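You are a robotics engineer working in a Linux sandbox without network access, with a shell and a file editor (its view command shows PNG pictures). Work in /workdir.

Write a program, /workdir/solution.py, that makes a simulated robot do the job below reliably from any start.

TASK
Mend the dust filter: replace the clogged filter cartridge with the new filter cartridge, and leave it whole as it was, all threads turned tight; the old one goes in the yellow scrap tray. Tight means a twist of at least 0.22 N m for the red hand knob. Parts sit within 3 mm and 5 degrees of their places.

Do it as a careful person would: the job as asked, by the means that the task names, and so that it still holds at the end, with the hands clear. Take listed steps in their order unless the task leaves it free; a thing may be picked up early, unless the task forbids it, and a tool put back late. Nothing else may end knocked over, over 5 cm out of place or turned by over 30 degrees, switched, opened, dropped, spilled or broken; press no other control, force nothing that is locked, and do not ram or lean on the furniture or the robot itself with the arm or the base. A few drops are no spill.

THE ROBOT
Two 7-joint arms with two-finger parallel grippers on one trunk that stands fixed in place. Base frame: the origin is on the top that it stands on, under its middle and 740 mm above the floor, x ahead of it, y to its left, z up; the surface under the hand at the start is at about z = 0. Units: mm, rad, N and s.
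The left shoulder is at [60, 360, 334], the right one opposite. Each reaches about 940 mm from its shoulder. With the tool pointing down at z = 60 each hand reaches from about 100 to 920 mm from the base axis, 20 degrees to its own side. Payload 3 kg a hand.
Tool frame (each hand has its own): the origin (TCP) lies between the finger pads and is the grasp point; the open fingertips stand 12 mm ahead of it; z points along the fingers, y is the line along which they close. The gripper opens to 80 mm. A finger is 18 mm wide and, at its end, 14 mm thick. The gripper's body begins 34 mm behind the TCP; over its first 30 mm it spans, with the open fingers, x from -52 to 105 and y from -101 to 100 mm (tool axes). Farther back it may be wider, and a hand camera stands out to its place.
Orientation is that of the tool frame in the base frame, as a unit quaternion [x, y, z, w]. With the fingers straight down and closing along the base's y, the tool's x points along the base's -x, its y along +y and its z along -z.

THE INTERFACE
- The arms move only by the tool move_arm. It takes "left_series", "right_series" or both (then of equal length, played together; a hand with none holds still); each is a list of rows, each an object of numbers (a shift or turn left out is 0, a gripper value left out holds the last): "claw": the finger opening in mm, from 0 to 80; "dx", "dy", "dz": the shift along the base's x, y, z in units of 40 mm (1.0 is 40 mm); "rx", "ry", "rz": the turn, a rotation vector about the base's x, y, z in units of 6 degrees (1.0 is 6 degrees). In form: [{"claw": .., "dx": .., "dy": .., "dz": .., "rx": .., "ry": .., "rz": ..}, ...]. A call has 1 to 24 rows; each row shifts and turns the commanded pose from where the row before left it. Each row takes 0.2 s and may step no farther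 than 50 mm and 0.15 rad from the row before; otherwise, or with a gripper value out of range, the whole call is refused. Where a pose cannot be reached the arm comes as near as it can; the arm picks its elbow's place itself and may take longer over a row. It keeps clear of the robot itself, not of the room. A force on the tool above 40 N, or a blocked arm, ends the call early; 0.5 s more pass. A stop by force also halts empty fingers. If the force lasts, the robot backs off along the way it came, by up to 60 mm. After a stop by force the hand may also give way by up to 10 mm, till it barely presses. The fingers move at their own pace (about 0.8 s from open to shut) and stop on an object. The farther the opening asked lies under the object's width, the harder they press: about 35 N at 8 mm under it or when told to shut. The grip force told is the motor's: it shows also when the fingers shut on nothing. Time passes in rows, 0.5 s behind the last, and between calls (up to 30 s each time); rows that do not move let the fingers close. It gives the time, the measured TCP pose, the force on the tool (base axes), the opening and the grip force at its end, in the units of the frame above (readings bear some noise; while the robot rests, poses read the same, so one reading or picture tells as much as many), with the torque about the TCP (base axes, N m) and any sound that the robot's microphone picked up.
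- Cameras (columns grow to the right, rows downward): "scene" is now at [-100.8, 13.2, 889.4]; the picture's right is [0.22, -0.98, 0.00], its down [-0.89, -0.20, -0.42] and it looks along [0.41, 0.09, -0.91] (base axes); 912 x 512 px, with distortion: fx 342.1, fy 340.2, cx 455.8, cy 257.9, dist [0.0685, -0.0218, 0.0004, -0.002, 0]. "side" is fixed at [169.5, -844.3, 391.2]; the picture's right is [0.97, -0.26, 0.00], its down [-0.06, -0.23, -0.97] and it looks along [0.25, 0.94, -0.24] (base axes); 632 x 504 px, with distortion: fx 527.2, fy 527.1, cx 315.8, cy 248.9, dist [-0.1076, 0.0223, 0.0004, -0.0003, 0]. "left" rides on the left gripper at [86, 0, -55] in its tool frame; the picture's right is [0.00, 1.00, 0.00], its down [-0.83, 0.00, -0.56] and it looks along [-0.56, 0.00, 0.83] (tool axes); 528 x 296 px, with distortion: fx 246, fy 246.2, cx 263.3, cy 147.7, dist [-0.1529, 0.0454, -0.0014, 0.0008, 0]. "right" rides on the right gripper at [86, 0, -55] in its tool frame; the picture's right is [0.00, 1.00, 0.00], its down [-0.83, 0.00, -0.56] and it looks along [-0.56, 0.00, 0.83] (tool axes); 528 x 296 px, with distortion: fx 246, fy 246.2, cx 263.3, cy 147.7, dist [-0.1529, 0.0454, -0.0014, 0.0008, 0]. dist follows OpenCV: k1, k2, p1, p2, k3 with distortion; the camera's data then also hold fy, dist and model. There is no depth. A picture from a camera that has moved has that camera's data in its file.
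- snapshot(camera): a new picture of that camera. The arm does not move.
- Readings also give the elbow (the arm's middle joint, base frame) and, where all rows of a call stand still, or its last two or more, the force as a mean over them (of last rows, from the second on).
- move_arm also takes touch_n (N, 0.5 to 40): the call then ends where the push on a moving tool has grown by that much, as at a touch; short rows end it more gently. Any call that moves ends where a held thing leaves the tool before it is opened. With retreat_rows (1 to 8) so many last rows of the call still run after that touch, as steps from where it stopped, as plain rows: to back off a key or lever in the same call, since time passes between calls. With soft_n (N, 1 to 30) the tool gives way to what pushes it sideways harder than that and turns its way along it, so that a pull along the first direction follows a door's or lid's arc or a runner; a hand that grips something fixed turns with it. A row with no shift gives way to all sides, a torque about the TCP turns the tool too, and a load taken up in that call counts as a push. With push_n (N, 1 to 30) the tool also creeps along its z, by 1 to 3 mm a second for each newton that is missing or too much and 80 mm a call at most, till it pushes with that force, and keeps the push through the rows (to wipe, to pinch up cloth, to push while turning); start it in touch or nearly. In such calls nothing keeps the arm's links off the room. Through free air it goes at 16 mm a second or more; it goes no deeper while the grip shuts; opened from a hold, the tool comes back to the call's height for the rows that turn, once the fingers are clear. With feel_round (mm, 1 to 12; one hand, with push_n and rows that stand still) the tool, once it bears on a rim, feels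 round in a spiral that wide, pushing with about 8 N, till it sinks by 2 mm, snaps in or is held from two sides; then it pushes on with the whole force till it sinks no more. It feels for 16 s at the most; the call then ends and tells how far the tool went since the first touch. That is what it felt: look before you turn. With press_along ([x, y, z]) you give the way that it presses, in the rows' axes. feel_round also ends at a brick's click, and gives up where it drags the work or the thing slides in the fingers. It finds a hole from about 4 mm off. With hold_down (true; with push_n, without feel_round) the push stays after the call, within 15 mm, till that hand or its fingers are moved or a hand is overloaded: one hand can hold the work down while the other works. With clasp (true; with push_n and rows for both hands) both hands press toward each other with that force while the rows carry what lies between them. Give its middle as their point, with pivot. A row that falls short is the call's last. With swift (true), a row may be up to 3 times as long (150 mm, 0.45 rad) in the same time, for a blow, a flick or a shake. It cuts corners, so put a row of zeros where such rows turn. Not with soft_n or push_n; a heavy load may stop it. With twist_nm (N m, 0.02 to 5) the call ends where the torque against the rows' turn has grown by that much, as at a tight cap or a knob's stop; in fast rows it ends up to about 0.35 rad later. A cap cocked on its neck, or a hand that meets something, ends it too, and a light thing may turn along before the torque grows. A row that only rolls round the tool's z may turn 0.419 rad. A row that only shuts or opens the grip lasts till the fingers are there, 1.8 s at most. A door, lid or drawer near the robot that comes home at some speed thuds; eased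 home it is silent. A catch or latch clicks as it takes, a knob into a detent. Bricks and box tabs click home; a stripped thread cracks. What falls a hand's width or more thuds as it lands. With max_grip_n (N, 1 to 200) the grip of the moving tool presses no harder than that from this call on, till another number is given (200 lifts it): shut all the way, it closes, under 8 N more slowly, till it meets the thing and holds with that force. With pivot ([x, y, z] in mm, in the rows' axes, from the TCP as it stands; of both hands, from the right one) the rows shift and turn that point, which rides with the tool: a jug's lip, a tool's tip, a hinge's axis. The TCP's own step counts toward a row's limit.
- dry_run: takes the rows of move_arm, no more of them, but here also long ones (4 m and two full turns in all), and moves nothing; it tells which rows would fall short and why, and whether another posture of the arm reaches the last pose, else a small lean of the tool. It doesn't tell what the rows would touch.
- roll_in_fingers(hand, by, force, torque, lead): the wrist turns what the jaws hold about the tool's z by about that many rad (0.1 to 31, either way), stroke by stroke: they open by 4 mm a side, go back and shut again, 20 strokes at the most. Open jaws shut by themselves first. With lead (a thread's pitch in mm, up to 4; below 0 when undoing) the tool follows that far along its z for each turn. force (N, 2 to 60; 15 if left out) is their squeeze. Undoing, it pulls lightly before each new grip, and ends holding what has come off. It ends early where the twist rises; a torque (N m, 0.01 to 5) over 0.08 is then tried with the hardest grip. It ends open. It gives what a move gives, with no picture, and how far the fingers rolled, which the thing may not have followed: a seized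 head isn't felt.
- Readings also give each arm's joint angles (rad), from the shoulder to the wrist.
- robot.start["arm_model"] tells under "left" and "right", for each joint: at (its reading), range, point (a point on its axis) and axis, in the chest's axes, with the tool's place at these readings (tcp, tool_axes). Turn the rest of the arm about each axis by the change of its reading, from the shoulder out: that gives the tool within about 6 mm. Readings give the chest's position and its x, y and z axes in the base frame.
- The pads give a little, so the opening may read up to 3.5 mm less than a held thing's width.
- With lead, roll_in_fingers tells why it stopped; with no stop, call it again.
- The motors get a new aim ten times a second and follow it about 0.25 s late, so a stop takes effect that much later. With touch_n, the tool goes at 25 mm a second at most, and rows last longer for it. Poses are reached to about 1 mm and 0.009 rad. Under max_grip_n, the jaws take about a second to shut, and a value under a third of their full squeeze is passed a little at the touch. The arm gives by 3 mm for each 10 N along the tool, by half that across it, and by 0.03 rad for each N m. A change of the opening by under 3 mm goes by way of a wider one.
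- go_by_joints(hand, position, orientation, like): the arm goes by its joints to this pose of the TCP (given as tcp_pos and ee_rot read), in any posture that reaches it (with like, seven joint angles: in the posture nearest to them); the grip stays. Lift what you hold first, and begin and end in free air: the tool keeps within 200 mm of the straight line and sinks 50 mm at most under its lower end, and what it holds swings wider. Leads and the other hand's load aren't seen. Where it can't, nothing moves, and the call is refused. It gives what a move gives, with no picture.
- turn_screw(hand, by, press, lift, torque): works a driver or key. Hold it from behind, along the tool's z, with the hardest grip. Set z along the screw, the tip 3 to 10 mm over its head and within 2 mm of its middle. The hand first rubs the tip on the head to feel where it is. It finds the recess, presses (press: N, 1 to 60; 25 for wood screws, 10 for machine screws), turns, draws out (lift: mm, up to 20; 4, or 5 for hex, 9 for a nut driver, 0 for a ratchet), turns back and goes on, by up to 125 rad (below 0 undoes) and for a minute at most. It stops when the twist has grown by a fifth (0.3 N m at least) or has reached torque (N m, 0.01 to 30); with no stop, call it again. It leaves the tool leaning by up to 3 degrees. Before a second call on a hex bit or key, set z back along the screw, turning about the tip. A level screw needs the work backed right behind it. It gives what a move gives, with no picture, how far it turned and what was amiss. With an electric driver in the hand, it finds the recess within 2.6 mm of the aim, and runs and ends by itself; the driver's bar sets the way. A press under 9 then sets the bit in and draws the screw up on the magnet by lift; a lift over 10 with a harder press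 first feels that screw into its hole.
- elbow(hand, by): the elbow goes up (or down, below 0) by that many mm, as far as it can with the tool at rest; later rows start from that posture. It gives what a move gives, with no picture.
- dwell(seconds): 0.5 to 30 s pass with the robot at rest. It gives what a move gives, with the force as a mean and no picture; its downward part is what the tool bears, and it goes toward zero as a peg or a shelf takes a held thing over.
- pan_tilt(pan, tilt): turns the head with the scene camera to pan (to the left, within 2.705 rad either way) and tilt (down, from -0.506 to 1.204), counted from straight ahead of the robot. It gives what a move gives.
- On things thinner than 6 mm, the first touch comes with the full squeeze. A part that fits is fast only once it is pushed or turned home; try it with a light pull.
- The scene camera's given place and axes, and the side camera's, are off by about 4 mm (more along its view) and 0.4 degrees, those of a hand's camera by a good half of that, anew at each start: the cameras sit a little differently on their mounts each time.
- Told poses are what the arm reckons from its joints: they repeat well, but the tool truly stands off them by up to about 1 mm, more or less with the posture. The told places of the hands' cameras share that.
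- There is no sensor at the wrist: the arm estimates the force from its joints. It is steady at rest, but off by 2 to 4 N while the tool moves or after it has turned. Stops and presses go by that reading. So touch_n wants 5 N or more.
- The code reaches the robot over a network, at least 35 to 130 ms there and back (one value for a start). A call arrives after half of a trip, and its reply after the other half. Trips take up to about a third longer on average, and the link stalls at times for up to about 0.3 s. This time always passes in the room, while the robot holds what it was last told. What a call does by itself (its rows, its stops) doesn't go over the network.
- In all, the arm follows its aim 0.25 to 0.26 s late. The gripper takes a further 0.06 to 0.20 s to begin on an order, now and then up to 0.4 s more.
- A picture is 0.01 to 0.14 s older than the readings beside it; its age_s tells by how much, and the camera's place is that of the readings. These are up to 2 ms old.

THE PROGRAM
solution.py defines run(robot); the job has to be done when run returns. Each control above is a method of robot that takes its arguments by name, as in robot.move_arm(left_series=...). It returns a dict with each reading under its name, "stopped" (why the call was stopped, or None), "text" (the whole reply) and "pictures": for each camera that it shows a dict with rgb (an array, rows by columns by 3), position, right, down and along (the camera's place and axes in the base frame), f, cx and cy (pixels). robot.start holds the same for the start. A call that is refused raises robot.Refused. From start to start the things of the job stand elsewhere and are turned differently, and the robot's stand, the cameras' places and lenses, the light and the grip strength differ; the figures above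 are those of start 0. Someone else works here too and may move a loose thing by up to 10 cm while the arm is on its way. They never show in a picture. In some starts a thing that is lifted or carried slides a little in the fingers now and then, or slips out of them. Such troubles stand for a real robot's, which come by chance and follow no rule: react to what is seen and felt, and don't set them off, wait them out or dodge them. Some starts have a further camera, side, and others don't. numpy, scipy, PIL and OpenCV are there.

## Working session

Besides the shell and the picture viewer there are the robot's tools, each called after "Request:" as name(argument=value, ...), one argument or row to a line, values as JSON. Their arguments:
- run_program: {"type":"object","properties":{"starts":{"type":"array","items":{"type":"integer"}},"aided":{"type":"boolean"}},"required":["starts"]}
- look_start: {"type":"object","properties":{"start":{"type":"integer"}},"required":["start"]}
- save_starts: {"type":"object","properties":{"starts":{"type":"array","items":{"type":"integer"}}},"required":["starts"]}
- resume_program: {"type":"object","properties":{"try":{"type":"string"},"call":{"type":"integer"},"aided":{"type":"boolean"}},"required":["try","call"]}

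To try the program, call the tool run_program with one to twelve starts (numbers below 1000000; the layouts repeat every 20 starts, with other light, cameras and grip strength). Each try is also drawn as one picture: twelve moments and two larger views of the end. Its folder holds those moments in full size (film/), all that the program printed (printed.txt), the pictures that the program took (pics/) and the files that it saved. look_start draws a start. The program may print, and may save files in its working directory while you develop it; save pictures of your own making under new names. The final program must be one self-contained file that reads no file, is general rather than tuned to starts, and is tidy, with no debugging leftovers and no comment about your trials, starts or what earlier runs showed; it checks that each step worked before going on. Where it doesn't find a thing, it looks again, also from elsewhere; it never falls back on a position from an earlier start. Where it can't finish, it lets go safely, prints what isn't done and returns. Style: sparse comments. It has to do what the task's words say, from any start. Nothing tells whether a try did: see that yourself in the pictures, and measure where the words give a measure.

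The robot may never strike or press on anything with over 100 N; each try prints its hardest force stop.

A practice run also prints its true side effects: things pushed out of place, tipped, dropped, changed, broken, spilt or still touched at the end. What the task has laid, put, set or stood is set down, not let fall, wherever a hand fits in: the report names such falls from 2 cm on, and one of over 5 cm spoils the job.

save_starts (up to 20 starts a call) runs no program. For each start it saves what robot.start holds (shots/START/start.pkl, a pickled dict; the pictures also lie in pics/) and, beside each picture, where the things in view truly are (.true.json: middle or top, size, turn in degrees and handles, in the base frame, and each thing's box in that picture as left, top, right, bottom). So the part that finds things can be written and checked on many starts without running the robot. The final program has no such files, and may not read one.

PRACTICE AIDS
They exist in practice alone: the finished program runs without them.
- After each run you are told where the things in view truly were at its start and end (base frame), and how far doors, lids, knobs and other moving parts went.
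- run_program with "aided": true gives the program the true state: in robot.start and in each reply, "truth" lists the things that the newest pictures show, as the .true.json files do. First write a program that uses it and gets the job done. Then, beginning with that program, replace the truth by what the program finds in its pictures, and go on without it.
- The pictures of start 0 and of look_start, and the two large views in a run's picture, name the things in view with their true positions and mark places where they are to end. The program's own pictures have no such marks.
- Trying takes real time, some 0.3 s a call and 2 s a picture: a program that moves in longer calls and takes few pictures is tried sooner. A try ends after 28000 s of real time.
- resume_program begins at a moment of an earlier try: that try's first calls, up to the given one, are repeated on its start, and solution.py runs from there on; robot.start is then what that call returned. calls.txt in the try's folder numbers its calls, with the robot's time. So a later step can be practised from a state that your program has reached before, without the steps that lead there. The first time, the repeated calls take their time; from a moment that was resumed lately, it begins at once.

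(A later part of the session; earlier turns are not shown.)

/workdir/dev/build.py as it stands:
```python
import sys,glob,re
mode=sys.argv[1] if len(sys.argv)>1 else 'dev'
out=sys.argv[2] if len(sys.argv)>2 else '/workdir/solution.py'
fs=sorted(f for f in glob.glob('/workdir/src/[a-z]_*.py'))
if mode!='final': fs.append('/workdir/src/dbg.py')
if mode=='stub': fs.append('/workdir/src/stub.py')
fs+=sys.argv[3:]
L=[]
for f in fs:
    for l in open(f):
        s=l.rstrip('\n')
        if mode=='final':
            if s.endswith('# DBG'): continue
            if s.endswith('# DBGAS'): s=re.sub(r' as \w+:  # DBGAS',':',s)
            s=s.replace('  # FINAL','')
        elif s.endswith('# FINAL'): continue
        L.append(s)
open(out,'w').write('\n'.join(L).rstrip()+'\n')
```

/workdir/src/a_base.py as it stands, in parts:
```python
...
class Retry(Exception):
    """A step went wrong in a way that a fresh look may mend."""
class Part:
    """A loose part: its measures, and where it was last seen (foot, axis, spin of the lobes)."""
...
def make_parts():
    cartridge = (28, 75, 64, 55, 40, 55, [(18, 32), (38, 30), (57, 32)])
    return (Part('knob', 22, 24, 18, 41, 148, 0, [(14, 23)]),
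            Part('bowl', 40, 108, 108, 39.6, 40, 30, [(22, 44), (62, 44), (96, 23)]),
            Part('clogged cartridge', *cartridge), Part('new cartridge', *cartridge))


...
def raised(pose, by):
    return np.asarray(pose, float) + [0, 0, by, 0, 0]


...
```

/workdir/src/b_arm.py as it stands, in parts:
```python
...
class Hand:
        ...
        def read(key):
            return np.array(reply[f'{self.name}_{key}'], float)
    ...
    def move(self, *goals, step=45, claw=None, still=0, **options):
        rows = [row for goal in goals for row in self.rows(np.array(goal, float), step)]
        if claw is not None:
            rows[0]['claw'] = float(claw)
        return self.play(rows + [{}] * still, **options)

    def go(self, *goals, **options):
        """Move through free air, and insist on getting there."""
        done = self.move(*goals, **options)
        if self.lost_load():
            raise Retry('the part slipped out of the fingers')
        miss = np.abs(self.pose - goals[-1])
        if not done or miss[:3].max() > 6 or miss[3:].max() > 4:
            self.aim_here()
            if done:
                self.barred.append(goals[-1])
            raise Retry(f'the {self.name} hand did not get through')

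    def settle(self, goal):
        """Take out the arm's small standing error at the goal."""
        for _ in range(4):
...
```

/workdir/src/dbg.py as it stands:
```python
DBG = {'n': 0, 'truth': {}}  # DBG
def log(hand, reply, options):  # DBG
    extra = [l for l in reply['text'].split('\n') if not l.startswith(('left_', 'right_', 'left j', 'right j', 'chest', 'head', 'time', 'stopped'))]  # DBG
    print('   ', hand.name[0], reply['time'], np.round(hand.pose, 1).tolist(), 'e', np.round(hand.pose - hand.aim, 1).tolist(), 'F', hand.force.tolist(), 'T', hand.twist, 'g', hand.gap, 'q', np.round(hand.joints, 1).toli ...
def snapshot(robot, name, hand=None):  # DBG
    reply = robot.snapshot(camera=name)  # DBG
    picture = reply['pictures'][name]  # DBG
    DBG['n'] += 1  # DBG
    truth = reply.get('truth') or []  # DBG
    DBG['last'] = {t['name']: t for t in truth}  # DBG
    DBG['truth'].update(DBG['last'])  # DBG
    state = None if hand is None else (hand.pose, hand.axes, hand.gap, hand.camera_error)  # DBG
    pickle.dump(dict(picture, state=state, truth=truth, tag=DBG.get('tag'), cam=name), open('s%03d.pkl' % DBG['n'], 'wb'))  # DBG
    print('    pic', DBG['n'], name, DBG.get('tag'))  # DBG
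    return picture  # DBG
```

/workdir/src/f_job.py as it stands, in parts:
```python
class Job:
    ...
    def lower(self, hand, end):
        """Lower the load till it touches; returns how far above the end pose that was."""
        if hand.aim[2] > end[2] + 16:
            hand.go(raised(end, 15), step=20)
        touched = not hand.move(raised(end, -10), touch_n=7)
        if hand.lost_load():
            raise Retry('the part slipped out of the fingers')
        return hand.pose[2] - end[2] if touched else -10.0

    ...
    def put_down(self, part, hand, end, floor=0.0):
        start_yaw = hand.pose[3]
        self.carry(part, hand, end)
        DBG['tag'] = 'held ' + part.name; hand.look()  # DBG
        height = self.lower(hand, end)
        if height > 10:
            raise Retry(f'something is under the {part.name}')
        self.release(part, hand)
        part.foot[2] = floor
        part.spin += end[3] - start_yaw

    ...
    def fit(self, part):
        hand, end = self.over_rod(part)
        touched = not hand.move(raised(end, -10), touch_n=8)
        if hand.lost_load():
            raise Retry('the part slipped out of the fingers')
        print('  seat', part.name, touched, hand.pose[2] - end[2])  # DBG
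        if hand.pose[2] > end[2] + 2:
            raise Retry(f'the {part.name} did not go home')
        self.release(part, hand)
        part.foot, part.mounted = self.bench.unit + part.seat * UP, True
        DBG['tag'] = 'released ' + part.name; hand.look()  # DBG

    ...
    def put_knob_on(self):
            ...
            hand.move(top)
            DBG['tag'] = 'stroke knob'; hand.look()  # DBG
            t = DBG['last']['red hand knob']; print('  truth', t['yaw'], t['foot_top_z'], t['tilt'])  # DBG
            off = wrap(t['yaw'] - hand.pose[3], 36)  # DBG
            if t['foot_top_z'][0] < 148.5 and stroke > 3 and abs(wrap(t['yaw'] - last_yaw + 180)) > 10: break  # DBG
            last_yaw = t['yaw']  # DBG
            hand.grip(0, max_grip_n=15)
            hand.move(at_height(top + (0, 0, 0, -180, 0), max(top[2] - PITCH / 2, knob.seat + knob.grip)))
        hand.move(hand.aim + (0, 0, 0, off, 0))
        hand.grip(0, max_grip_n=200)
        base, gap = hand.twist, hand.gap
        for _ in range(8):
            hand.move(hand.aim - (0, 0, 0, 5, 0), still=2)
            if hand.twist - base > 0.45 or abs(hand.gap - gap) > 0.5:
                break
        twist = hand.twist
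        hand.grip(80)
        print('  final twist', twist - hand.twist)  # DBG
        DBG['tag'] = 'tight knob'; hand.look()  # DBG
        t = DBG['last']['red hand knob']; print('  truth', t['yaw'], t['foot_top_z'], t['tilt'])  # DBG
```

View /workdir/v/a.png

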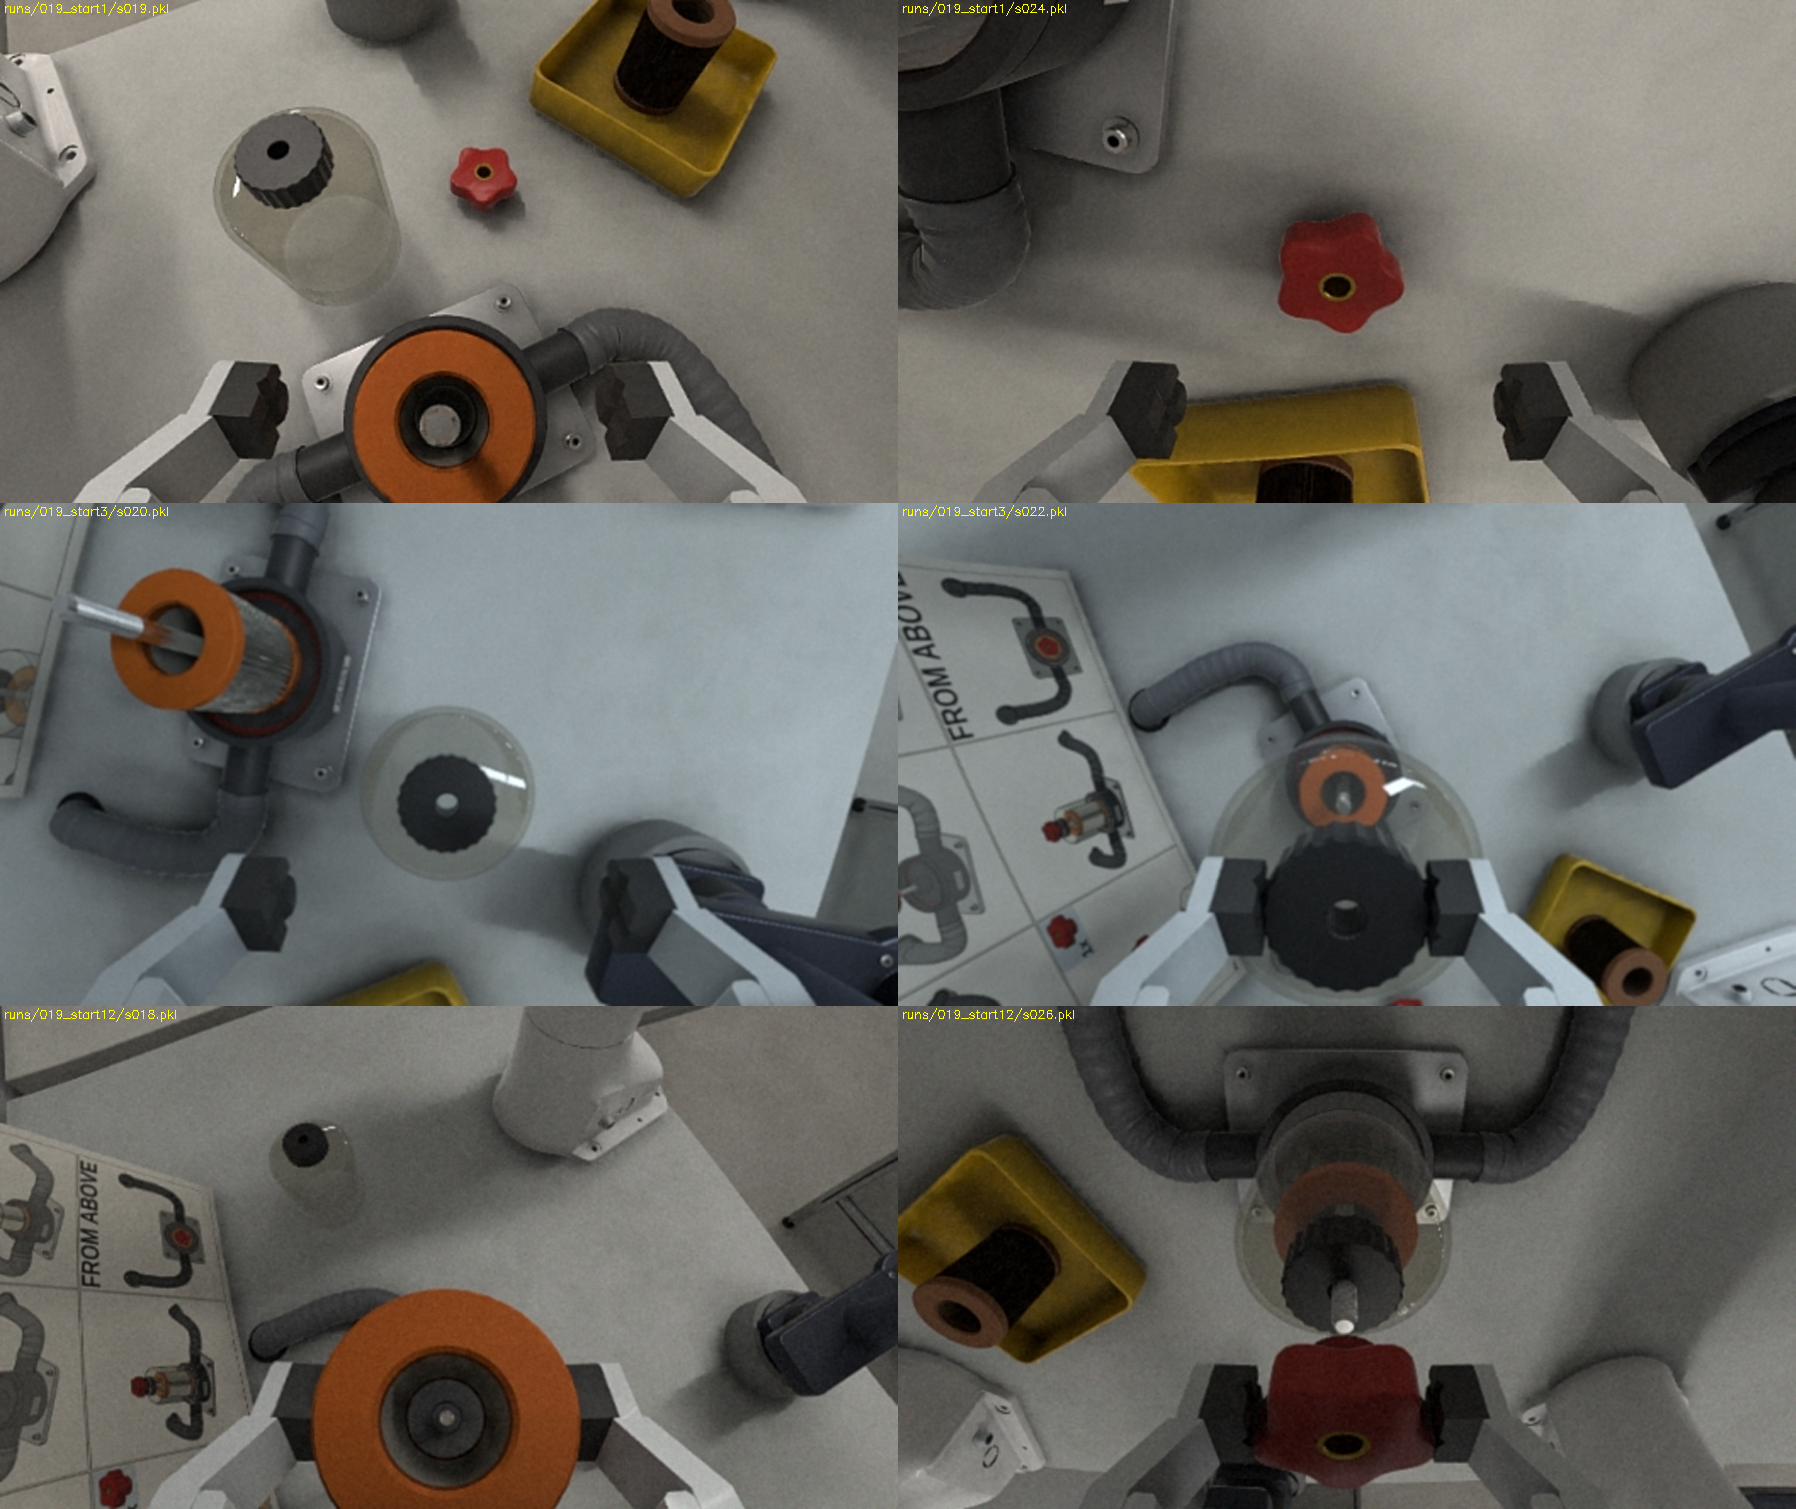

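```bash
cd /workdir; python3 - <<'E'
s=open('src/a_base.py').read()
s=s.replace("Part('knob', 22, 24, 18, 41,","Part('knob', 22, 24, 16, 41,")
open('src/a_base.py','w').write(s)
s=open('src/b_arm.py').read()
s=s.replace("""            raise Retry(f'the {self.name} hand did not get through')
""","""            raise Retry(f'the {self.name} hand did not get through')
        miss = self.pose[:3] - self.aim[:3]
        self.aim = self.aim + np.r_[miss - np.clip(miss, -1, 1), 0, 0]
""")
open('src/b_arm.py','w').write(s)
s=open('src/f_job.py').read()
s=s.replace("""        if hand.aim[2] > end[2] + 16:
            hand.go(raised(end, 15), step=20)""","""        if hand.aim[2] > end[2] + 26:
            hand.go(raised(end, 25), step=20)""")
s=s.replace("if height > 10:","if height > 20:")
s=s.replace("if hand.pose[2] > end[2] + 2:","if hand.pose[2] > end[2] + 16:")
s=s.replace("hand.move(hand.aim + (0, 0, 0, off, 0))","hand.move(hand.aim + (0, 0, 0, off + 18, 0))")
s=s.replace("""            hand.move(hand.aim - (0, 0, 0, 5, 0), still=2)
            if hand.twist - base > 0.45 or abs(hand.gap - gap) > 0.5:
""","""            hand.move(hand.aim - (0, 0, 0, 4, 0), still=2)
            if hand.twist - base > 0.55:
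""")
open('src/f_job.py','w').write(s)
E
python3 dev/build.py stub
```

```text
(no output)
```

Request:
run_program(
  starts=[20,22,24,25,27,28,29,30,31,33,34,38],
  aided=true,
)

```text
start 20: the program ran to its end; ended at 352 s after 216 calls; force stops 0; side effects: none; picture: runs/020_start20/film.png
truly, at the start (base frame, mm): new filter cartridge middle [254.0, -293.0, 38.0], turned -88.0 degrees; filter bowl middle [327.0, 12.0, 94.0], turned -90.0 degrees; red hand knob middle [327.0, 11.0, 160.0], turned -90.0 degrees; clogged filter cartridge middle [327.0, 12.0, 78.0], turned -90.0 degrees; tray top [316.0, 268.0, 4.0], turned -107.0 degrees; leaflet middle [608.0, -29.0, 133.0], turned -91.0 degrees
truly, at the end (base frame, mm): new filter cartridge middle [327.0, 13.0, 78.0], turned -83.0 degrees; filter bowl middle [326.0, 13.0, 94.0], turned -90.0 degrees; red hand knob middle [326.0, 11.0, 160.0], turned -147.0 degrees; clogged filter cartridge middle [316.0, 268.0, 42.0], turned -88.0 degrees; tray top [316.0, 268.0, 4.0], turned -107.0 degrees; yellow scrap tray middle [316.0, 268.0, 18.0], turned -107.0 degrees
.5, 2.5, -0.0, 0.6, -2.3]   
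    pic 38 right stroke knob
  truth -93.0 [148.0, 172.0] 0
    r 331.0 [327.1, 10.9, 161.4, 189.5, 0.2] e [0.4, -1.3, -2.6, 0.2, 0.2] F [1.4, -6.5, 0.6] T 0.01 g 41.8 q [0.4, 0.0, 0.5, 2.5, -0.0, 0.6, -2.3] {'max_grip_n': 15}  
    r 333.7 [329.4, 11.6, 162.2, 9.6, 0.2] e [2.6, -0.6, -1.8, 0.3, 0.2] F [7.3, -3.5, 2.5] T 0.43 g 42.0 q [0.5, 0.0, 0.4, 2.5, -0.0, 0.6, 0.8]   
    r 335.5 [329.3, 11.5, 162.2, 9.6, 0.3] e [2.6, -0.7, -1.8, 0.3, 0.3] F [-1.8, 2.6, 1.8] T 0.32 g 62.0 q [0.5, 0.0, 0.4, 2.5, -0.0, 0.6, 0.8]   
  stroke 12 0.43 0.32
    r 337.7 [326.6, 13.6, 161.4, 190.2, 0.4] e [-0.1, 1.4, -2.6, 0.9, 0.4] F [1.4, 1.4, -0.8] T 0.06 g 62.0 q [0.4, 0.0, 0.5, 2.5, -0.0, 0.6, -2.3]   
    pic 39 right stroke knob
  truth -138.0 [148.0, 172.0] 0
    r 338.5 [326.6, 13.2, 161.3, 203.5, 0.3] e [-0.1, 1.0, -2.7, 0.4, 0.3] F [0.8, 1.8, 1.3] T 0.06 g 62.0 q [0.4, 0.0, 0.5, 2.5, -0.0, 0.6, -2.6]   
    r 339.6 [328.0, 10.5, 161.5, 203.7, 0.0] e [1.2, -1.7, -2.5, 0.5, 0.0] F [4.8, -8.6, 1.7] T 0.45 g 39.5 q [0.4, 0.0, 0.5, 2.5, -0.0, 0.6, -2.6] {'max_grip_n': 200}  
    r 340.8 [327.9, 10.4, 161.4, 200.7, 0.0] e [1.1, -1.8, -2.6, 1.6, 0.0] F [3.9, -8.0, 3.7] T 0.82 g 39.6 q [0.4, 0.0, 0.5, 2.5, -0.0, 0.6, -2.5]   
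    r 341.9 [327.8, 10.4, 161.4, 197.1, -0.1] e [1.1, -1.8, -2.6, 2.0, -0.1] F [3.4, -8.5, 2.3] T 0.89 g 39.7 q [0.4, 0.0, 0.5, 2.5, -0.0, 0.6, -2.5]   
    r 343.1 [328.0, 10.6, 161.4, 192.7, 0.1] e [1.2, -1.6, -2.6, 1.6, 0.1] F [2.6, -11.2, 2.9] T 0.61 g 40.0 q [0.4, 0.0, 0.5, 2.5, -0.0, 0.6, -2.4]   
    r 344.2 [328.4, 10.8, 161.5, 189.1, -0.0] e [1.6, -1.4, -2.5, 1.9, -0.0] F [6.1, -5.1, -2.4] T 1.03 g 40.6 q [0.4, 0.0, 0.5, 2.5, -0.0, 0.6, -2.3]   
    r 345.8 [328.3, 10.7, 161.5, 189.2, 0.0] e [1.6, -1.5, -2.5, 2.1, 0.0] F [0.3, 0.3, -1.6] T 0.04 g 79.6 q [0.4, 0.0, 0.5, 2.5, -0.0, 0.6, -2.3]   
  final twist 0.99
    pic 40 right tight knob
  truth -147.0 [148.0, 172.0] 0
STEP clear the hands 0 345.8 162.3
    r 347.2 [326.0, 13.2, 297.9, 187.6, 0.2] e [-0.8, 1.0, -2.1, 0.4, 0.2] F [1.5, 0.6, -0.4] T -0.01 g 79.6 q [0.4, -0.3, 0.5, 2.4, 0.1, 1.0, -2.4]   
    r 351.1 [330.0, -379.9, 399.8, 0.1, 34.1] e [0.0, 0.0, 0.0, 0.0, 0.0] F [-0.1, 6.4, 2.7] T 0.69 g 79.6 q [-0.1, -0.5, 0.0, 2.4, -0.0, 1.9, -0.1] {'swing': [-0.0, 0.0, 0.0, 0.0, 0.0, -0.0, -0.0]}  
    r 352.1 [329.8, -380.0, 400.5, 0.0, 34.1] e [-0.2, 0.0, 0.5, 0.0, 0.1] F [-1.0, 5.4, 2.4] T 0.58 g 79.6 q [-0.1, -0.5, 0.0, 2.4, -0.0, 1.9, -0.1]   
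DONE 352.1

start 22: the program ran to its end; ended at 375 s after 231 calls; force stops 0; side effects: none; picture: runs/020_start22/film.png
truly, at the start (base frame, mm): new filter cartridge middle [199.0, -266.0, 38.0], turned 57.0 degrees; filter bowl middle [227.0, -38.0, 94.0], turned -90.0 degrees; red hand knob middle [227.0, -39.0, 160.0], turned -90.0 degrees; clogged filter cartridge middle [227.0, -38.0, 78.0], turned -90.0 degrees; tray top [282.0, 290.0, 4.0], turned -51.0 degrees; leaflet middle [487.0, -158.0, 133.0], turned -87.0 degrees
truly, at the end (base frame, mm): new filter cartridge middle [227.0, -38.0, 78.0], turned 40.0 degrees; filter bowl middle [226.0, -39.0, 94.0], turned -90.0 degrees; red hand knob middle [227.0, -37.0, 160.0], turned 84.0 degrees; clogged filter cartridge middle [281.0, 292.0, 42.0], turned -127.0 degrees; tray top [282.0, 290.0, 4.0], turned -51.0 degrees; yellow scrap tray middle [282.0, 290.0, 18.0], turned -51.0 degrees; leaflet middle [487.0, -158.0, 133.0], turned -87.0 degrees
 -2.2, -0.2, -0.1] F [2.2, -8.0, -0.2] T -0.13 g 41.7 q [0.9, -0.2, 0.2, 2.8, 0.1, 0.5, 0.7]   
    r 352.9 [227.1, -37.5, 166.6, 17.4, -0.1] e [0.1, 0.5, -2.3, -0.2, -0.1] F [2.1, -7.9, -0.6] T -0.12 g 62.0 q [0.9, -0.2, 0.2, 2.8, 0.1, 0.5, 0.7]   
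  stroke 12 -0.13 -0.12
    r 355.1 [226.6, -37.9, 166.3, 198.1, 0.1] e [-0.4, 0.1, -2.6, 0.5, 0.1] F [0.6, -2.1, 1.0] T -0.09 g 62.0 q [1.4, -0.2, -0.3, 2.8, -0.2, 0.5, -2.3]   
    pic 44 right stroke knob
  truth 121.0 [148.0, 172.0] 0
    r 357.3 [226.7, -37.6, 166.4, 197.7, 0.1] e [-0.3, 0.4, -2.5, 0.1, 0.1] F [0.1, -1.3, 0.9] T -0.19 g 42.1 q [1.4, -0.2, -0.3, 2.8, -0.1, 0.5, -2.2] {'max_grip_n': 15}  
    r 359.5 [228.2, -37.9, 166.8, 17.2, -0.1] e [1.2, 0.1, -1.4, -0.3, -0.1] F [5.0, -6.7, 2.7] T 0.23 g 41.7 q [0.9, -0.2, 0.2, 2.8, 0.1, 0.5, 0.7]   
    r 361.1 [228.1, -37.9, 166.8, 17.2, -0.1] e [1.1, 0.1, -1.4, -0.3, -0.1] F [1.9, -7.2, 0.8] T -0.07 g 61.6 q [0.9, -0.2, 0.2, 2.8, 0.1, 0.5, 0.7]   
  stroke 13 0.23 -0.07
    r 363.3 [226.2, -38.1, 165.5, 197.7, -0.1] e [-0.8, -0.1, -2.8, 0.1, -0.1] F [0.4, -2.4, -0.8] T -0.04 g 61.6 q [1.4, -0.2, -0.3, 2.8, -0.1, 0.6, -2.2]   
    pic 45 right stroke knob
  truth 85.0 [148.0, 172.0] 0
    r 364.3 [227.2, -38.5, 165.5, 210.9, 0.0] e [0.2, -0.5, -2.8, -0.0, 0.0] F [-0.7, -2.0, 0.3] T -0.15 g 61.6 q [1.4, -0.2, -0.3, 2.8, -0.2, 0.5, -2.5]   
    r 365.5 [227.6, -38.9, 165.4, 210.7, -0.1] e [0.6, -0.9, -2.8, -0.1, -0.1] F [2.1, -7.1, 0.1] T -0.12 g 39.8 q [1.4, -0.2, -0.3, 2.8, -0.2, 0.6, -2.5] {'max_grip_n': 200}  
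    r 366.8 [227.3, -39.1, 165.4, 208.2, -0.3] e [0.3, -1.1, -2.8, 1.4, -0.3] F [1.6, -7.1, 3.8] T 0.51 g 39.8 q [1.4, -0.2, -0.3, 2.8, -0.2, 0.6, -2.4]   
    r 368.8 [227.3, -39.1, 165.3, 208.4, -0.4] e [0.3, -1.1, -2.9, 1.5, -0.4] F [0.7, -1.1, -0.5] T -0.1 g 79.6 q [1.4, -0.2, -0.3, 2.8, -0.2, 0.6, -2.4]   
  final twist 0.61
    pic 46 right tight knob
  truth 84.0 [148.0, 172.0] 0
STEP clear the hands 0 368.8 165.5
    r 370.1 [226.9, -38.4, 297.8, 206.7, 0.0] e [-0.1, -0.4, -2.2, -0.2, 0.0] F [-1.3, -0.5, -0.4] T -0.05 g 79.6 q [1.4, -0.6, -0.3, 2.7, -0.2, 1.0, -2.4]   
    r 374.1 [330.5, -380.4, 400.4, -0.1, 34.1] e [0.0, 0.0, 0.0, 0.0, 0.0] F [3.4, -8.0, -2.6] T -0.62 g 79.6 q [-0.0, -0.5, -0.0, 2.4, -0.0, 1.9, -0.0] {'swing': [0.0, 0.0, -0.0, -0.0, -0.0, 0.0, 0.0]}  
    r 375.1 [329.7, -379.8, 399.1, -0.0, 34.1] e [-0.3, 0.2, -0.9, -0.0, 0.1] F [2.9, -9.6, -1.3] T -0.6 g 79.6 q [-0.0, -0.5, -0.0, 2.4, -0.0, 1.9, -0.0]   
DONE 375.1

start 24: the program ran to its end; ended at 345 s after 214 calls; force stops 0; side effects: none; picture: runs/020_start24/film.png
truly, at the start (base frame, mm): new filter cartridge middle [247.0, -203.0, 38.0], turned 90.0 degrees; filter bowl middle [277.0, 12.0, 94.0], turned -90.0 degrees; red hand knob middle [277.0, 11.0, 160.0], turned -90.0 degrees; clogged filter cartridge middle [277.0, 12.0, 78.0], turned -90.0 degrees; tray top [127.0, 155.0, 4.0], turned -95.0 degrees; leaflet middle [550.0, 112.0, 133.0], turned -93.0 degrees
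truly, at the end (base frame, mm): new filter cartridge middle [277.0, 12.0, 78.0], turned 121.0 degrees; filter bowl middle [277.0, 12.0, 94.0], turned -80.0 degrees; red hand knob middle [276.0, 11.0, 160.0], turned -135.0 degrees; clogged filter cartridge middle [127.0, 155.0, 42.0], turned -123.0 degrees; tray top [127.0, 155.0, 4.0], turned -95.0 degrees
[277.1, 11.8, 162.5, 14.8, 0.1] e [0.3, 0.0, -1.5, 0.1, 0.1] F [-5.9, 4.4, 6.2] T 0.58 g 61.7 q [0.5, -0.0, 0.5, 2.6, 0.0, 0.6, 0.8]   
  stroke 11 0.57 0.58
    r 323.6 [277.0, 11.6, 162.1, 195.2, 0.2] e [0.2, -0.2, -1.9, 0.4, 0.2] F [-0.6, 0.2, 1.6] T 0.01 g 61.7 q [0.6, -0.0, 0.4, 2.6, 0.0, 0.5, -2.4]   
    pic 38 right stroke knob
  truth -90.0 [148.0, 172.0] 0
    r 325.8 [276.6, 12.5, 161.7, 194.9, 0.3] e [-0.2, 0.7, -2.3, 0.2, 0.3] F [-0.1, 2.4, 1.4] T -0.07 g 41.9 q [0.6, -0.0, 0.4, 2.6, 0.0, 0.5, -2.4] {'max_grip_n': 15}  
    r 328.0 [275.7, 12.3, 162.5, 14.8, 0.2] e [-1.1, 0.5, -1.5, 0.1, 0.2] F [-6.1, 6.5, 6.5] T 0.72 g 42.2 q [0.5, -0.0, 0.5, 2.6, 0.0, 0.6, 0.8]   
    r 329.6 [275.7, 12.3, 162.4, 14.8, 0.2] e [-1.1, 0.5, -1.6, 0.1, 0.2] F [-2.4, 3.6, 6.0] T 0.52 g 62.0 q [0.5, -0.0, 0.5, 2.6, 0.0, 0.6, 0.8]   
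  stroke 12 0.72 0.52
    r 331.8 [276.8, 11.9, 162.4, 194.9, 0.1] e [0.0, 0.1, -1.6, 0.2, 0.1] F [-1.8, -0.6, 2.9] T 0.11 g 62.0 q [0.6, -0.0, 0.4, 2.6, 0.0, 0.6, -2.4]   
    pic 39 right stroke knob
  truth -131.0 [148.0, 172.0] 0
    r 332.7 [276.7, 11.9, 162.3, 211.1, 0.2] e [-0.1, 0.1, -1.7, 0.3, 0.2] F [-0.9, -2.5, 2.8] T 0.18 g 62.0 q [0.6, -0.0, 0.4, 2.6, 0.0, 0.6, -2.7]   
    r 334.4 [277.0, 11.6, 162.2, 210.7, 0.2] e [0.2, -0.2, -1.8, -0.1, 0.2] F [-0.5, -3.0, 4.0] T 0.19 g 39.4 q [0.6, -0.0, 0.4, 2.6, 0.0, 0.6, -2.7] {'max_grip_n': 200}  
    r 335.5 [276.5, 11.2, 162.1, 208.2, 0.1] e [-0.3, -0.6, -1.9, 1.4, 0.1] F [1.0, -3.0, 3.3] T 0.62 g 39.4 q [0.6, -0.0, 0.4, 2.6, 0.0, 0.6, -2.6]   
    r 336.7 [276.2, 11.2, 162.1, 204.4, 0.4] e [-0.6, -0.6, -1.9, 1.6, 0.4] F [-3.3, -0.2, 0.9] T 0.84 g 39.7 q [0.6, -0.0, 0.4, 2.6, 0.0, 0.5, -2.5]   
    r 337.9 [277.3, 11.0, 162.1, 202.8, 0.3] e [0.5, -0.8, -1.9, 0.0, 0.3] F [0.1, 0.2, 0.9] T 0.03 g 79.7 q [0.6, -0.0, 0.4, 2.6, 0.0, 0.5, -2.5]   
  final twist 0.8099999999999999
    pic 40 right tight knob
  truth -135.0 [148.0, 172.0] 0
STEP clear the hands 0 337.9 162.5
    r 339.4 [276.6, 11.0, 297.9, 202.8, 0.4] e [-0.2, -0.8, -2.1, 0.0, 0.4] F [0.6, 0.0, 1.9] T -0.05 g 79.7 q [0.7, -0.3, 0.4, 2.5, 0.1, 1.0, -2.6]   
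    r 343.6 [329.7, -380.1, 399.9, -0.2, 34.0] e [0.0, 0.0, 0.0, 0.0, 0.0] F [-4.8, 4.9, 4.2] T 1.06 g 79.7 q [-0.1, -0.5, 0.0, 2.4, -0.0, 1.9, -0.1] {'swing': [-0.0, -0.0, 0.0, 0.0, 0.0, -0.0, 0.0]}  
    r 344.6 [329.8, -379.9, 399.8, -0.1, 34.0] e [-0.2, 0.1, -0.2, -0.1, -0.0] F [-4.4, 4.5, 4.0] T 0.97 g 79.7 q [-0.1, -0.5, 0.0, 2.4, -0.0, 1.9, -0.1]   
DONE 344.6

start 25: the program ran to its end; ended at 361 s after 232 calls; force stops 0; side effects: none; picture: runs/020_start25/film.png
truly, at the start (base frame, mm): new filter cartridge middle [208.0, -281.0, 38.0], turned 143.0 degrees; filter bowl middle [327.0, -88.0, 94.0], turned -90.0 degrees; red hand knob middle [327.0, -89.0, 160.0], turned -90.0 degrees; clogged filter cartridge middle [327.0, -88.0, 78.0], turned -90.0 degrees; tray top [249.0, 175.0, 4.0], turned -118.0 degrees; leaflet middle [577.0, -199.0, 133.0], turned -91.0 degrees
truly, at the end (base frame, mm): new filter cartridge middle [327.0, -88.0, 78.0], turned 157.0 degrees; filter bowl middle [326.0, -88.0, 94.0], turned -91.0 degrees; red hand knob middle [326.0, -89.0, 160.0], turned -146.0 degrees; clogged filter cartridge middle [250.0, 175.0, 42.0], turned -135.0 degrees; tray top [249.0, 175.0, 4.0], turned -118.0 degrees; leaflet middle [577.0, -199.0, 133.0], turned -91.0 degrees; yellow scrap tray middle [249.0, 175.0, 18.0], turned -118.0 degrees
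 0.1, 0.2] e [0.6, 0.4, -2.3, -0.4, 0.2] F [-4.2, 4.2, -2.8] T 0.19 g 42.2 q [0.7, -0.2, 0.1, 2.8, 0.0, 0.5, 0.8]   
    r 339.0 [327.0, -88.6, 161.5, 0.1, 0.2] e [0.4, -0.6, -2.5, -0.4, 0.2] F [-5.2, 0.7, -1.8] T 0.1 g 62.2 q [0.7, -0.2, 0.1, 2.8, 0.0, 0.5, 0.8]   
  stroke 11 0.19 0.1
    r 341.1 [326.6, -88.5, 161.3, 180.9, 0.3] e [0.1, -0.5, -2.7, 0.4, 0.3] F [-1.5, 0.4, 0.8] T 0.15 g 62.2 q [1.1, -0.2, -0.3, 2.8, -0.1, 0.5, -2.3]   
    pic 43 right stroke knob
  truth -112.0 [148.0, 172.0] 0
    r 343.4 [326.7, -87.4, 161.4, 180.5, 0.3] e [0.1, 0.6, -2.6, -0.1, 0.3] F [-0.4, 3.7, 0.0] T 0.07 g 42.2 q [1.1, -0.2, -0.3, 2.8, -0.1, 0.5, -2.3] {'max_grip_n': 15}  
    r 346.1 [326.9, -87.8, 161.8, 0.6, 0.1] e [0.3, 0.2, -2.2, 0.1, 0.1] F [-5.8, 4.0, -3.2] T 0.32 g 42.2 q [0.7, -0.2, 0.1, 2.8, 0.0, 0.5, 0.8]   
    r 347.1 [326.9, -87.8, 161.7, 0.6, 0.1] e [0.3, 0.2, -2.3, 0.1, 0.1] F [-5.6, 2.4, -3.1] T 0.13 g 62.2 q [0.7, -0.2, 0.1, 2.8, 0.0, 0.5, 0.8]   
  stroke 12 0.32 0.13
    r 349.2 [326.5, -87.5, 161.5, 180.7, 0.1] e [-0.1, 0.5, -2.5, 0.2, 0.1] F [-1.1, 1.0, 0.2] T 0.06 g 62.2 q [1.0, -0.2, -0.3, 2.8, -0.1, 0.5, -2.3]   
    pic 44 right stroke knob
  truth -145.0 [148.0, 172.0] 0
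    r 350.1 [326.5, -87.6, 161.4, 196.8, 0.1] e [-0.1, 0.4, -2.6, -0.0, 0.1] F [-1.2, 1.0, -1.1] T -0.01 g 62.2 q [1.1, -0.2, -0.3, 2.8, -0.1, 0.5, -2.6]   
    r 351.7 [327.0, -89.2, 161.2, 196.6, -0.0] e [0.4, -1.2, -2.8, -0.3, -0.0] F [1.4, -3.0, 0.5] T -0.01 g 39.6 q [1.1, -0.2, -0.3, 2.8, -0.1, 0.5, -2.6] {'max_grip_n': 200}  
    r 352.9 [326.5, -89.3, 161.2, 194.3, -0.1] e [-0.1, -1.3, -2.8, 1.4, -0.1] F [-1.0, -3.2, 1.1] T 0.76 g 39.6 q [1.1, -0.2, -0.3, 2.8, -0.1, 0.5, -2.5]   
    r 354.5 [326.5, -89.3, 161.2, 194.3, -0.1] e [-0.1, -1.3, -2.8, 1.4, -0.1] F [-0.5, 2.0, 0.3] T 0.05 g 79.5 q [1.1, -0.2, -0.3, 2.8, -0.1, 0.5, -2.5]   
  final twist 0.71
    pic 45 right tight knob
  truth -146.0 [148.0, 172.0] 0
STEP clear the hands 0 354.5 177.9
    r 355.9 [326.8, -88.5, 297.7, 192.6, 0.2] e [0.2, -0.5, -2.3, -0.2, 0.2] F [-0.9, -0.2, -1.5] T -0.03 g 79.5 q [1.0, -0.5, -0.2, 2.6, -0.1, 1.0, -2.5]   
    r 359.9 [330.2, -380.4, 399.7, 0.0, 33.8] e [0.0, 0.0, 0.0, 0.0, 0.0] F [-3.7, 1.3, -2.8] T 0.1 g 79.5 q [-0.0, -0.5, -0.0, 2.4, -0.0, 1.9, -0.0] {'swing': [0.0, -0.0, -0.0, 0.0, -0.0, -0.0, 0.0]}  
    r 360.9 [329.9, -379.6, 400.6, 0.1, 33.8] e [-0.1, 0.4, 0.6, 0.1, -0.2] F [-4.8, 2.0, -1.4] T 0.3 g 79.5 q [-0.0, -0.5, -0.0, 2.4, -0.0, 1.9, -0.0]   
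DONE 360.9

start 27: the program ran to its end; ended at 354 s after 230 calls; force stops 0; side effects: none; picture: runs/020_start27/film.png
truly, at the start (base frame, mm): new filter cartridge middle [314.0, -463.0, 38.0], turned -164.0 degrees; filter bowl middle [327.0, -88.0, 94.0], turned -90.0 degrees; red hand knob middle [327.0, -89.0, 160.0], turned -90.0 degrees; clogged filter cartridge middle [327.0, -88.0, 78.0], turned -90.0 degrees; tray top [238.0, 159.0, 4.0], turned -67.0 degrees; leaflet middle [596.0, -63.0, 133.0], turned -87.0 degrees
truly, at the end (base frame, mm): new filter cartridge middle [327.0, -88.0, 78.0], turned -86.0 degrees; filter bowl middle [327.0, -88.0, 94.0], turned -100.0 degrees; red hand knob middle [328.0, -87.0, 160.0], turned 30.0 degrees; clogged filter cartridge middle [238.0, 159.0, 42.0], turned -89.0 degrees; tray top [238.0, 159.0, 4.0], turned -67.0 degrees
-2.4, -0.1, 0.0] F [-6.2, 3.6, -2.1] T 0.28 g 41.8 q [0.6, -0.2, 0.2, 2.8, 0.1, 0.5, 0.7]   
    r 332.7 [326.3, -88.3, 166.4, 0.3, 0.0] e [-0.7, -0.3, -2.5, -0.2, 0.0] F [-1.3, 0.5, -3.3] T 0.24 g 61.7 q [0.6, -0.2, 0.2, 2.8, 0.1, 0.5, 0.7]   
  stroke 12 0.28 0.24
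    r 334.9 [326.7, -88.2, 166.3, 181.0, -0.1] e [-0.3, -0.2, -2.6, 0.5, -0.1] F [0.0, -1.0, -0.1] T -0.05 g 61.7 q [0.9, -0.2, -0.2, 2.8, -0.1, 0.5, -2.3]   
    pic 39 right stroke knob
  truth 68.0 [148.0, 172.0] 0
    r 336.5 [326.8, -88.3, 166.2, 180.7, -0.1] e [-0.2, -0.3, -2.7, 0.1, -0.1] F [-0.5, -0.9, 0.1] T -0.03 g 41.9 q [0.9, -0.2, -0.2, 2.8, -0.1, 0.5, -2.3] {'max_grip_n': 15}  
    r 339.3 [326.5, -87.6, 165.8, 0.8, -0.1] e [-0.5, 0.4, -2.4, 0.2, -0.1] F [-5.1, 2.2, -3.1] T 0.47 g 41.9 q [0.6, -0.2, 0.2, 2.8, 0.1, 0.5, 0.7]   
    r 340.4 [327.4, -88.0, 165.9, 0.8, -0.1] e [0.4, 0.0, -2.3, 0.2, -0.1] F [-2.6, -0.4, -4.0] T 0.08 g 61.9 q [0.6, -0.2, 0.2, 2.8, 0.1, 0.5, 0.7]   
  stroke 13 0.47 0.08
    r 342.6 [326.7, -88.3, 165.5, 180.9, 0.0] e [-0.3, -0.3, -2.8, 0.4, 0.0] F [-0.5, -0.8, -0.6] T 0.04 g 61.9 q [0.9, -0.2, -0.2, 2.8, -0.1, 0.5, -2.3]   
    pic 40 right stroke knob
  truth 30.0 [148.0, 172.0] 0
    r 343.4 [326.8, -88.4, 165.4, 192.1, 0.0] e [-0.2, -0.4, -2.8, 0.4, 0.0] F [0.0, -0.8, -1.9] T -0.1 g 61.9 q [1.0, -0.2, -0.2, 2.8, -0.1, 0.5, -2.5]   
    r 345.1 [326.6, -87.0, 165.6, 191.9, 0.1] e [-0.4, 1.0, -2.7, 0.3, 0.1] F [-1.8, 4.5, -2.0] T -0.13 g 39.8 q [1.0, -0.2, -0.2, 2.8, -0.1, 0.5, -2.5] {'max_grip_n': 200}  
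    r 346.2 [327.4, -86.7, 165.4, 189.3, 0.3] e [0.4, 1.3, -2.8, 1.7, 0.3] F [1.2, 1.7, -0.5] T 0.66 g 40.0 q [0.9, -0.2, -0.2, 2.8, -0.1, 0.5, -2.5]   
    r 347.4 [327.1, -87.6, 165.4, 187.8, -0.1] e [0.1, 0.4, -2.8, 0.2, -0.1] F [-0.1, -1.1, -1.1] T -0.04 g 79.9 q [0.9, -0.2, -0.2, 2.8, -0.1, 0.5, -2.4]   
  final twist 0.7000000000000001
    pic 41 right tight knob
  truth 30.0 [148.0, 172.0] 0
STEP clear the hands 0 347.4 162.2
    r 348.6 [327.3, -88.8, 297.1, 187.8, -0.0] e [0.3, -0.8, -2.9, 0.2, -0.0] F [0.0, -0.7, -2.2] T -0.07 g 79.9 q [1.0, -0.5, -0.2, 2.6, -0.1, 1.0, -2.4]   
    r 352.5 [330.3, -380.0, 400.1, 0.1, 34.0] e [0.0, 0.0, 0.0, 0.0, 0.0] F [0.5, 0.5, -2.7] T 0.19 g 79.9 q [-0.0, -0.5, -0.0, 2.4, -0.0, 1.9, -0.0] {'swing': [0.0, 0.0, -0.0, -0.0, -0.0, -0.0, 0.0]}  
    r 353.5 [330.4, -379.9, 399.8, 0.1, 34.0] e [0.4, 0.1, -0.2, 0.1, -0.0] F [-0.1, 0.8, -2.5] T 0.16 g 79.9 q [-0.0, -0.5, -0.0, 2.4, -0.0, 1.9, -0.0]   
DONE 353.5

start 28: the program ran to its end; ended at 388 s after 240 calls; force stops 0; side effects: none; picture: runs/020_start28/film.png
truly, at the start (base frame, mm): new filter cartridge middle [190.0, -194.0, 38.0], turned 104.0 degrees; filter bowl middle [327.0, 112.0, 94.0], turned -90.0 degrees; red hand knob middle [327.0, 111.0, 160.0], turned -90.0 degrees; clogged filter cartridge middle [327.0, 112.0, 78.0], turned -90.0 degrees; tray top [329.0, 418.0, 4.0], turned -68.0 degrees; leaflet middle [607.0, 169.0, 133.0], turned -89.0 degrees; yellow scrap tray middle [329.0, 418.0, 18.0], turned -68.0 degrees
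truly, at the end (base frame, mm): new filter cartridge middle [327.0, 112.0, 78.0], turned 83.0 degrees; filter bowl middle [327.0, 112.0, 94.0], turned -87.0 degrees; red hand knob middle [326.0, 111.0, 160.0], turned -131.0 degrees; clogged filter cartridge middle [329.0, 418.0, 42.0], turned -85.0 degrees; tray top [329.0, 418.0, 4.0], turned -68.0 degrees; yellow scrap tray middle [329.0, 418.0, 18.0], turned -68.0 degrees
15.2, -0.3] e [0.7, 0.4, -1.9, -0.3, -0.3] F [5.5, 5.2, 0.6] T 0.08 g 42.1 q [1.4, 0.2, -0.3, 2.2, 0.1, 0.7, 0.7]   
    r 365.5 [327.5, 112.2, 162.0, 15.1, -0.3] e [0.7, 0.4, -2.0, -0.5, -0.3] F [3.0, 0.4, 0.9] T 0.18 g 61.9 q [1.4, 0.2, -0.3, 2.2, 0.1, 0.7, 0.7]   
  stroke 11 0.08 0.18
    r 367.8 [326.6, 111.5, 162.0, 196.0, 0.0] e [-0.2, -0.3, -2.0, 0.5, 0.0] F [-0.1, -1.0, -0.7] T -0.08 g 61.9 q [0.9, 0.2, 0.1, 2.2, -0.0, 0.7, -2.3]   
    pic 43 right stroke knob
  truth -96.0 [148.0, 172.0] 0
    r 369.7 [326.3, 112.0, 162.0, 195.6, 0.0] e [-0.5, 0.2, -2.0, 0.1, 0.0] F [-0.4, 0.9, -0.3] T -0.25 g 42.1 q [0.9, 0.2, 0.1, 2.2, -0.0, 0.7, -2.3] {'max_grip_n': 15}  
    r 372.5 [326.2, 111.7, 161.6, 15.7, -0.1] e [-0.6, -0.1, -2.4, 0.2, -0.1] F [0.5, 2.5, 0.1] T 0.67 g 42.1 q [1.3, 0.2, -0.3, 2.2, 0.1, 0.7, 0.7]   
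    r 373.5 [326.7, 111.5, 161.5, 15.7, -0.1] e [-0.1, -0.3, -2.5, 0.2, -0.1] F [3.6, 1.2, 0.8] T 0.26 g 61.9 q [1.3, 0.2, -0.3, 2.2, 0.1, 0.7, 0.7]   
  stroke 12 0.67 0.26
    r 375.8 [326.3, 111.8, 161.7, 195.9, -0.2] e [-0.5, -0.0, -2.3, 0.4, -0.2] F [1.0, -0.5, -0.9] T 0.02 g 61.9 q [1.0, 0.2, 0.1, 2.2, -0.0, 0.7, -2.3]   
    pic 44 right stroke knob
  truth -130.0 [148.0, 172.0] 0
    r 376.7 [326.9, 110.9, 162.0, 211.8, -0.1] e [0.1, -0.9, -2.0, 0.2, -0.1] F [0.9, 0.8, -0.1] T -0.13 g 61.9 q [0.9, 0.2, 0.1, 2.2, -0.0, 0.7, -2.6]   
    r 378.5 [327.5, 110.6, 162.0, 211.6, -0.2] e [0.7, -1.2, -2.0, -0.1, -0.2] F [-0.6, -2.1, 1.0] T -0.19 g 39.6 q [0.9, 0.2, 0.1, 2.2, -0.0, 0.7, -2.6] {'max_grip_n': 200}  
    r 379.7 [327.0, 110.4, 162.0, 209.2, -0.3] e [0.2, -1.4, -2.0, 1.5, -0.3] F [0.2, -4.5, 1.2] T 0.6 g 39.6 q [0.9, 0.2, 0.1, 2.2, -0.0, 0.7, -2.6]   
    r 381.4 [327.0, 110.3, 161.9, 209.2, -0.3] e [0.2, -1.5, -2.1, 1.5, -0.3] F [0.9, 1.2, 0.3] T 0.03 g 79.6 q [0.9, 0.2, 0.1, 2.2, -0.0, 0.7, -2.6]   
  final twist 0.57
    pic 45 right tight knob
  truth -131.0 [148.0, 172.0] 0
STEP clear the hands 0 381.4 174.4
    r 383.0 [326.6, 111.1, 298.0, 207.7, -0.2] e [-0.2, -0.7, -2.0, 0.0, -0.2] F [0.0, -0.1, 0.5] T -0.08 g 79.6 q [0.9, 0.0, 0.2, 2.1, 0.0, 1.0, -2.6]   
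    r 387.2 [329.9, -380.5, 400.2, -0.1, 34.0] e [0.0, 0.0, 0.0, 0.0, 0.0] F [4.0, 3.0, -0.5] T -0.08 g 79.6 q [-0.0, -0.5, -0.0, 2.4, -0.0, 1.9, -0.0] {'swing': [0.0, 0.0, -0.0, -0.0, -0.0, -0.0, 0.0]}  
    r 388.2 [329.9, -379.3, 400.2, -0.0, 34.0] e [-0.1, 0.7, 0.2, -0.0, -0.0] F [3.7, 2.3, 1.2] T -0.03 g 79.6 q [-0.0, -0.5, -0.0, 2.4, -0.0, 1.9, -0.0]   
DONE 388.2

start 29: the program ran to its end; ended at 350 s after 207 calls; force stops 1, the hardest at 40 N; side effects: none; picture: runs/020_start29/film.png
truly, at the start (base frame, mm): new filter cartridge middle [337.0, -219.0, 38.0], turned -62.0 degrees; filter bowl middle [327.0, 12.0, 94.0], turned -90.0 degrees; red hand knob middle [327.0, 11.0, 160.0], turned -90.0 degrees; clogged filter cartridge middle [327.0, 12.0, 78.0], turned -90.0 degrees; tray top [219.0, 235.0, 4.0], turned -128.0 degrees; leaflet middle [588.0, -43.0, 133.0], turned -98.0 degrees
truly, at the end (base frame, mm): new filter cartridge middle [327.0, 12.0, 78.0], turned -54.0 degrees; filter bowl middle [327.0, 12.0, 94.0], turned -90.0 degrees; red hand knob middle [326.0, 11.0, 160.0], turned -137.0 degrees; clogged filter cartridge middle [219.0, 235.0, 42.0], turned -66.0 degrees; tray top [219.0, 235.0, 4.0], turned -128.0 degrees; yellow scrap tray middle [219.0, 235.0, 18.0], turned -128.0 degrees
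pic 38 right stroke knob
  truth -103.0 [148.0, 172.0] 0
    r 328.4 [327.5, 12.6, 162.1, 189.2, 0.1] e [0.5, 0.6, -2.2, -0.2, 0.1] F [-1.2, 2.2, -2.5] T -0.24 g 41.9 q [0.4, 0.0, 0.5, 2.5, -0.0, 0.6, -2.3] {'max_grip_n': 15}  
    r 330.2 [326.4, 12.3, 161.6, 73.6, 0.1] e [-0.6, 0.3, -2.4, 64.2, 0.1] F [-1.5, -1.6, -0.7] T 0.17 g 41.6 q [0.5, 0.0, 0.5, 2.5, -0.0, 0.6, -0.3]  stopped in row 7 (right hand): the force on the tool passed  ['stops so far: 1, the hardest at 40 N']
    r 331.2 [326.3, 12.3, 161.5, 73.6, 0.1] e [-0.1, 0.0, -0.1, 0.0, 0.0] F [-1.4, -1.2, -1.9] T -0.12 g 61.6 q [0.5, 0.0, 0.5, 2.5, -0.0, 0.6, -0.3]   ['stops so far: 1, the hardest at 40 N']
  stroke 12 0.17 -0.12
    r 336.6 [326.6, 12.5, 161.3, 253.7, 0.3] e [0.2, 0.2, -0.3, 0.2, 0.3] F [0.0, 0.2, -0.8] T -0.18 g 61.6 q [0.4, 0.0, 0.6, 2.5, -0.0, 0.6, -3.5]   ['stops so far: 1, the hardest at 40 N']
    pic 39 right stroke knob
  truth -135.0 [148.0, 172.0] 0
    r 338.4 [326.9, 12.2, 161.6, 278.8, 0.1] e [0.5, -0.1, 0.0, -0.1, -0.0] F [-0.3, -0.2, -1.9] T -0.02 g 61.6 q [-0.5, 0.2, 1.4, 2.5, -0.4, 0.6, -3.6]   ['stops so far: 1, the hardest at 40 N']
    r 340.1 [328.1, 12.4, 161.9, 278.6, 0.2] e [1.7, 0.1, 0.3, -0.2, 0.1] F [6.6, 3.8, -5.8] T -0.27 g 39.4 q [-0.5, 0.2, 1.4, 2.5, -0.4, 0.6, -3.6] {'max_grip_n': 200}  ['stops so far: 1, the hardest at 40 N']
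    r 341.2 [328.1, 12.3, 161.9, 276.2, 0.1] e [1.7, 0.0, 0.3, 1.3, -0.0] F [5.2, 2.2, -5.5] T 0.92 g 39.5 q [-0.5, 0.2, 1.4, 2.5, -0.4, 0.6, -3.6]   ['stops so far: 1, the hardest at 40 N']
    r 342.8 [328.2, 12.3, 161.9, 276.2, 0.0] e [1.8, 0.0, 0.3, 1.3, -0.1] F [-1.0, -0.9, -0.1] T -0.13 g 79.4 q [-0.5, 0.2, 1.4, 2.5, -0.4, 0.6, -3.6]   ['stops so far: 1, the hardest at 40 N']
  final twist 1.05
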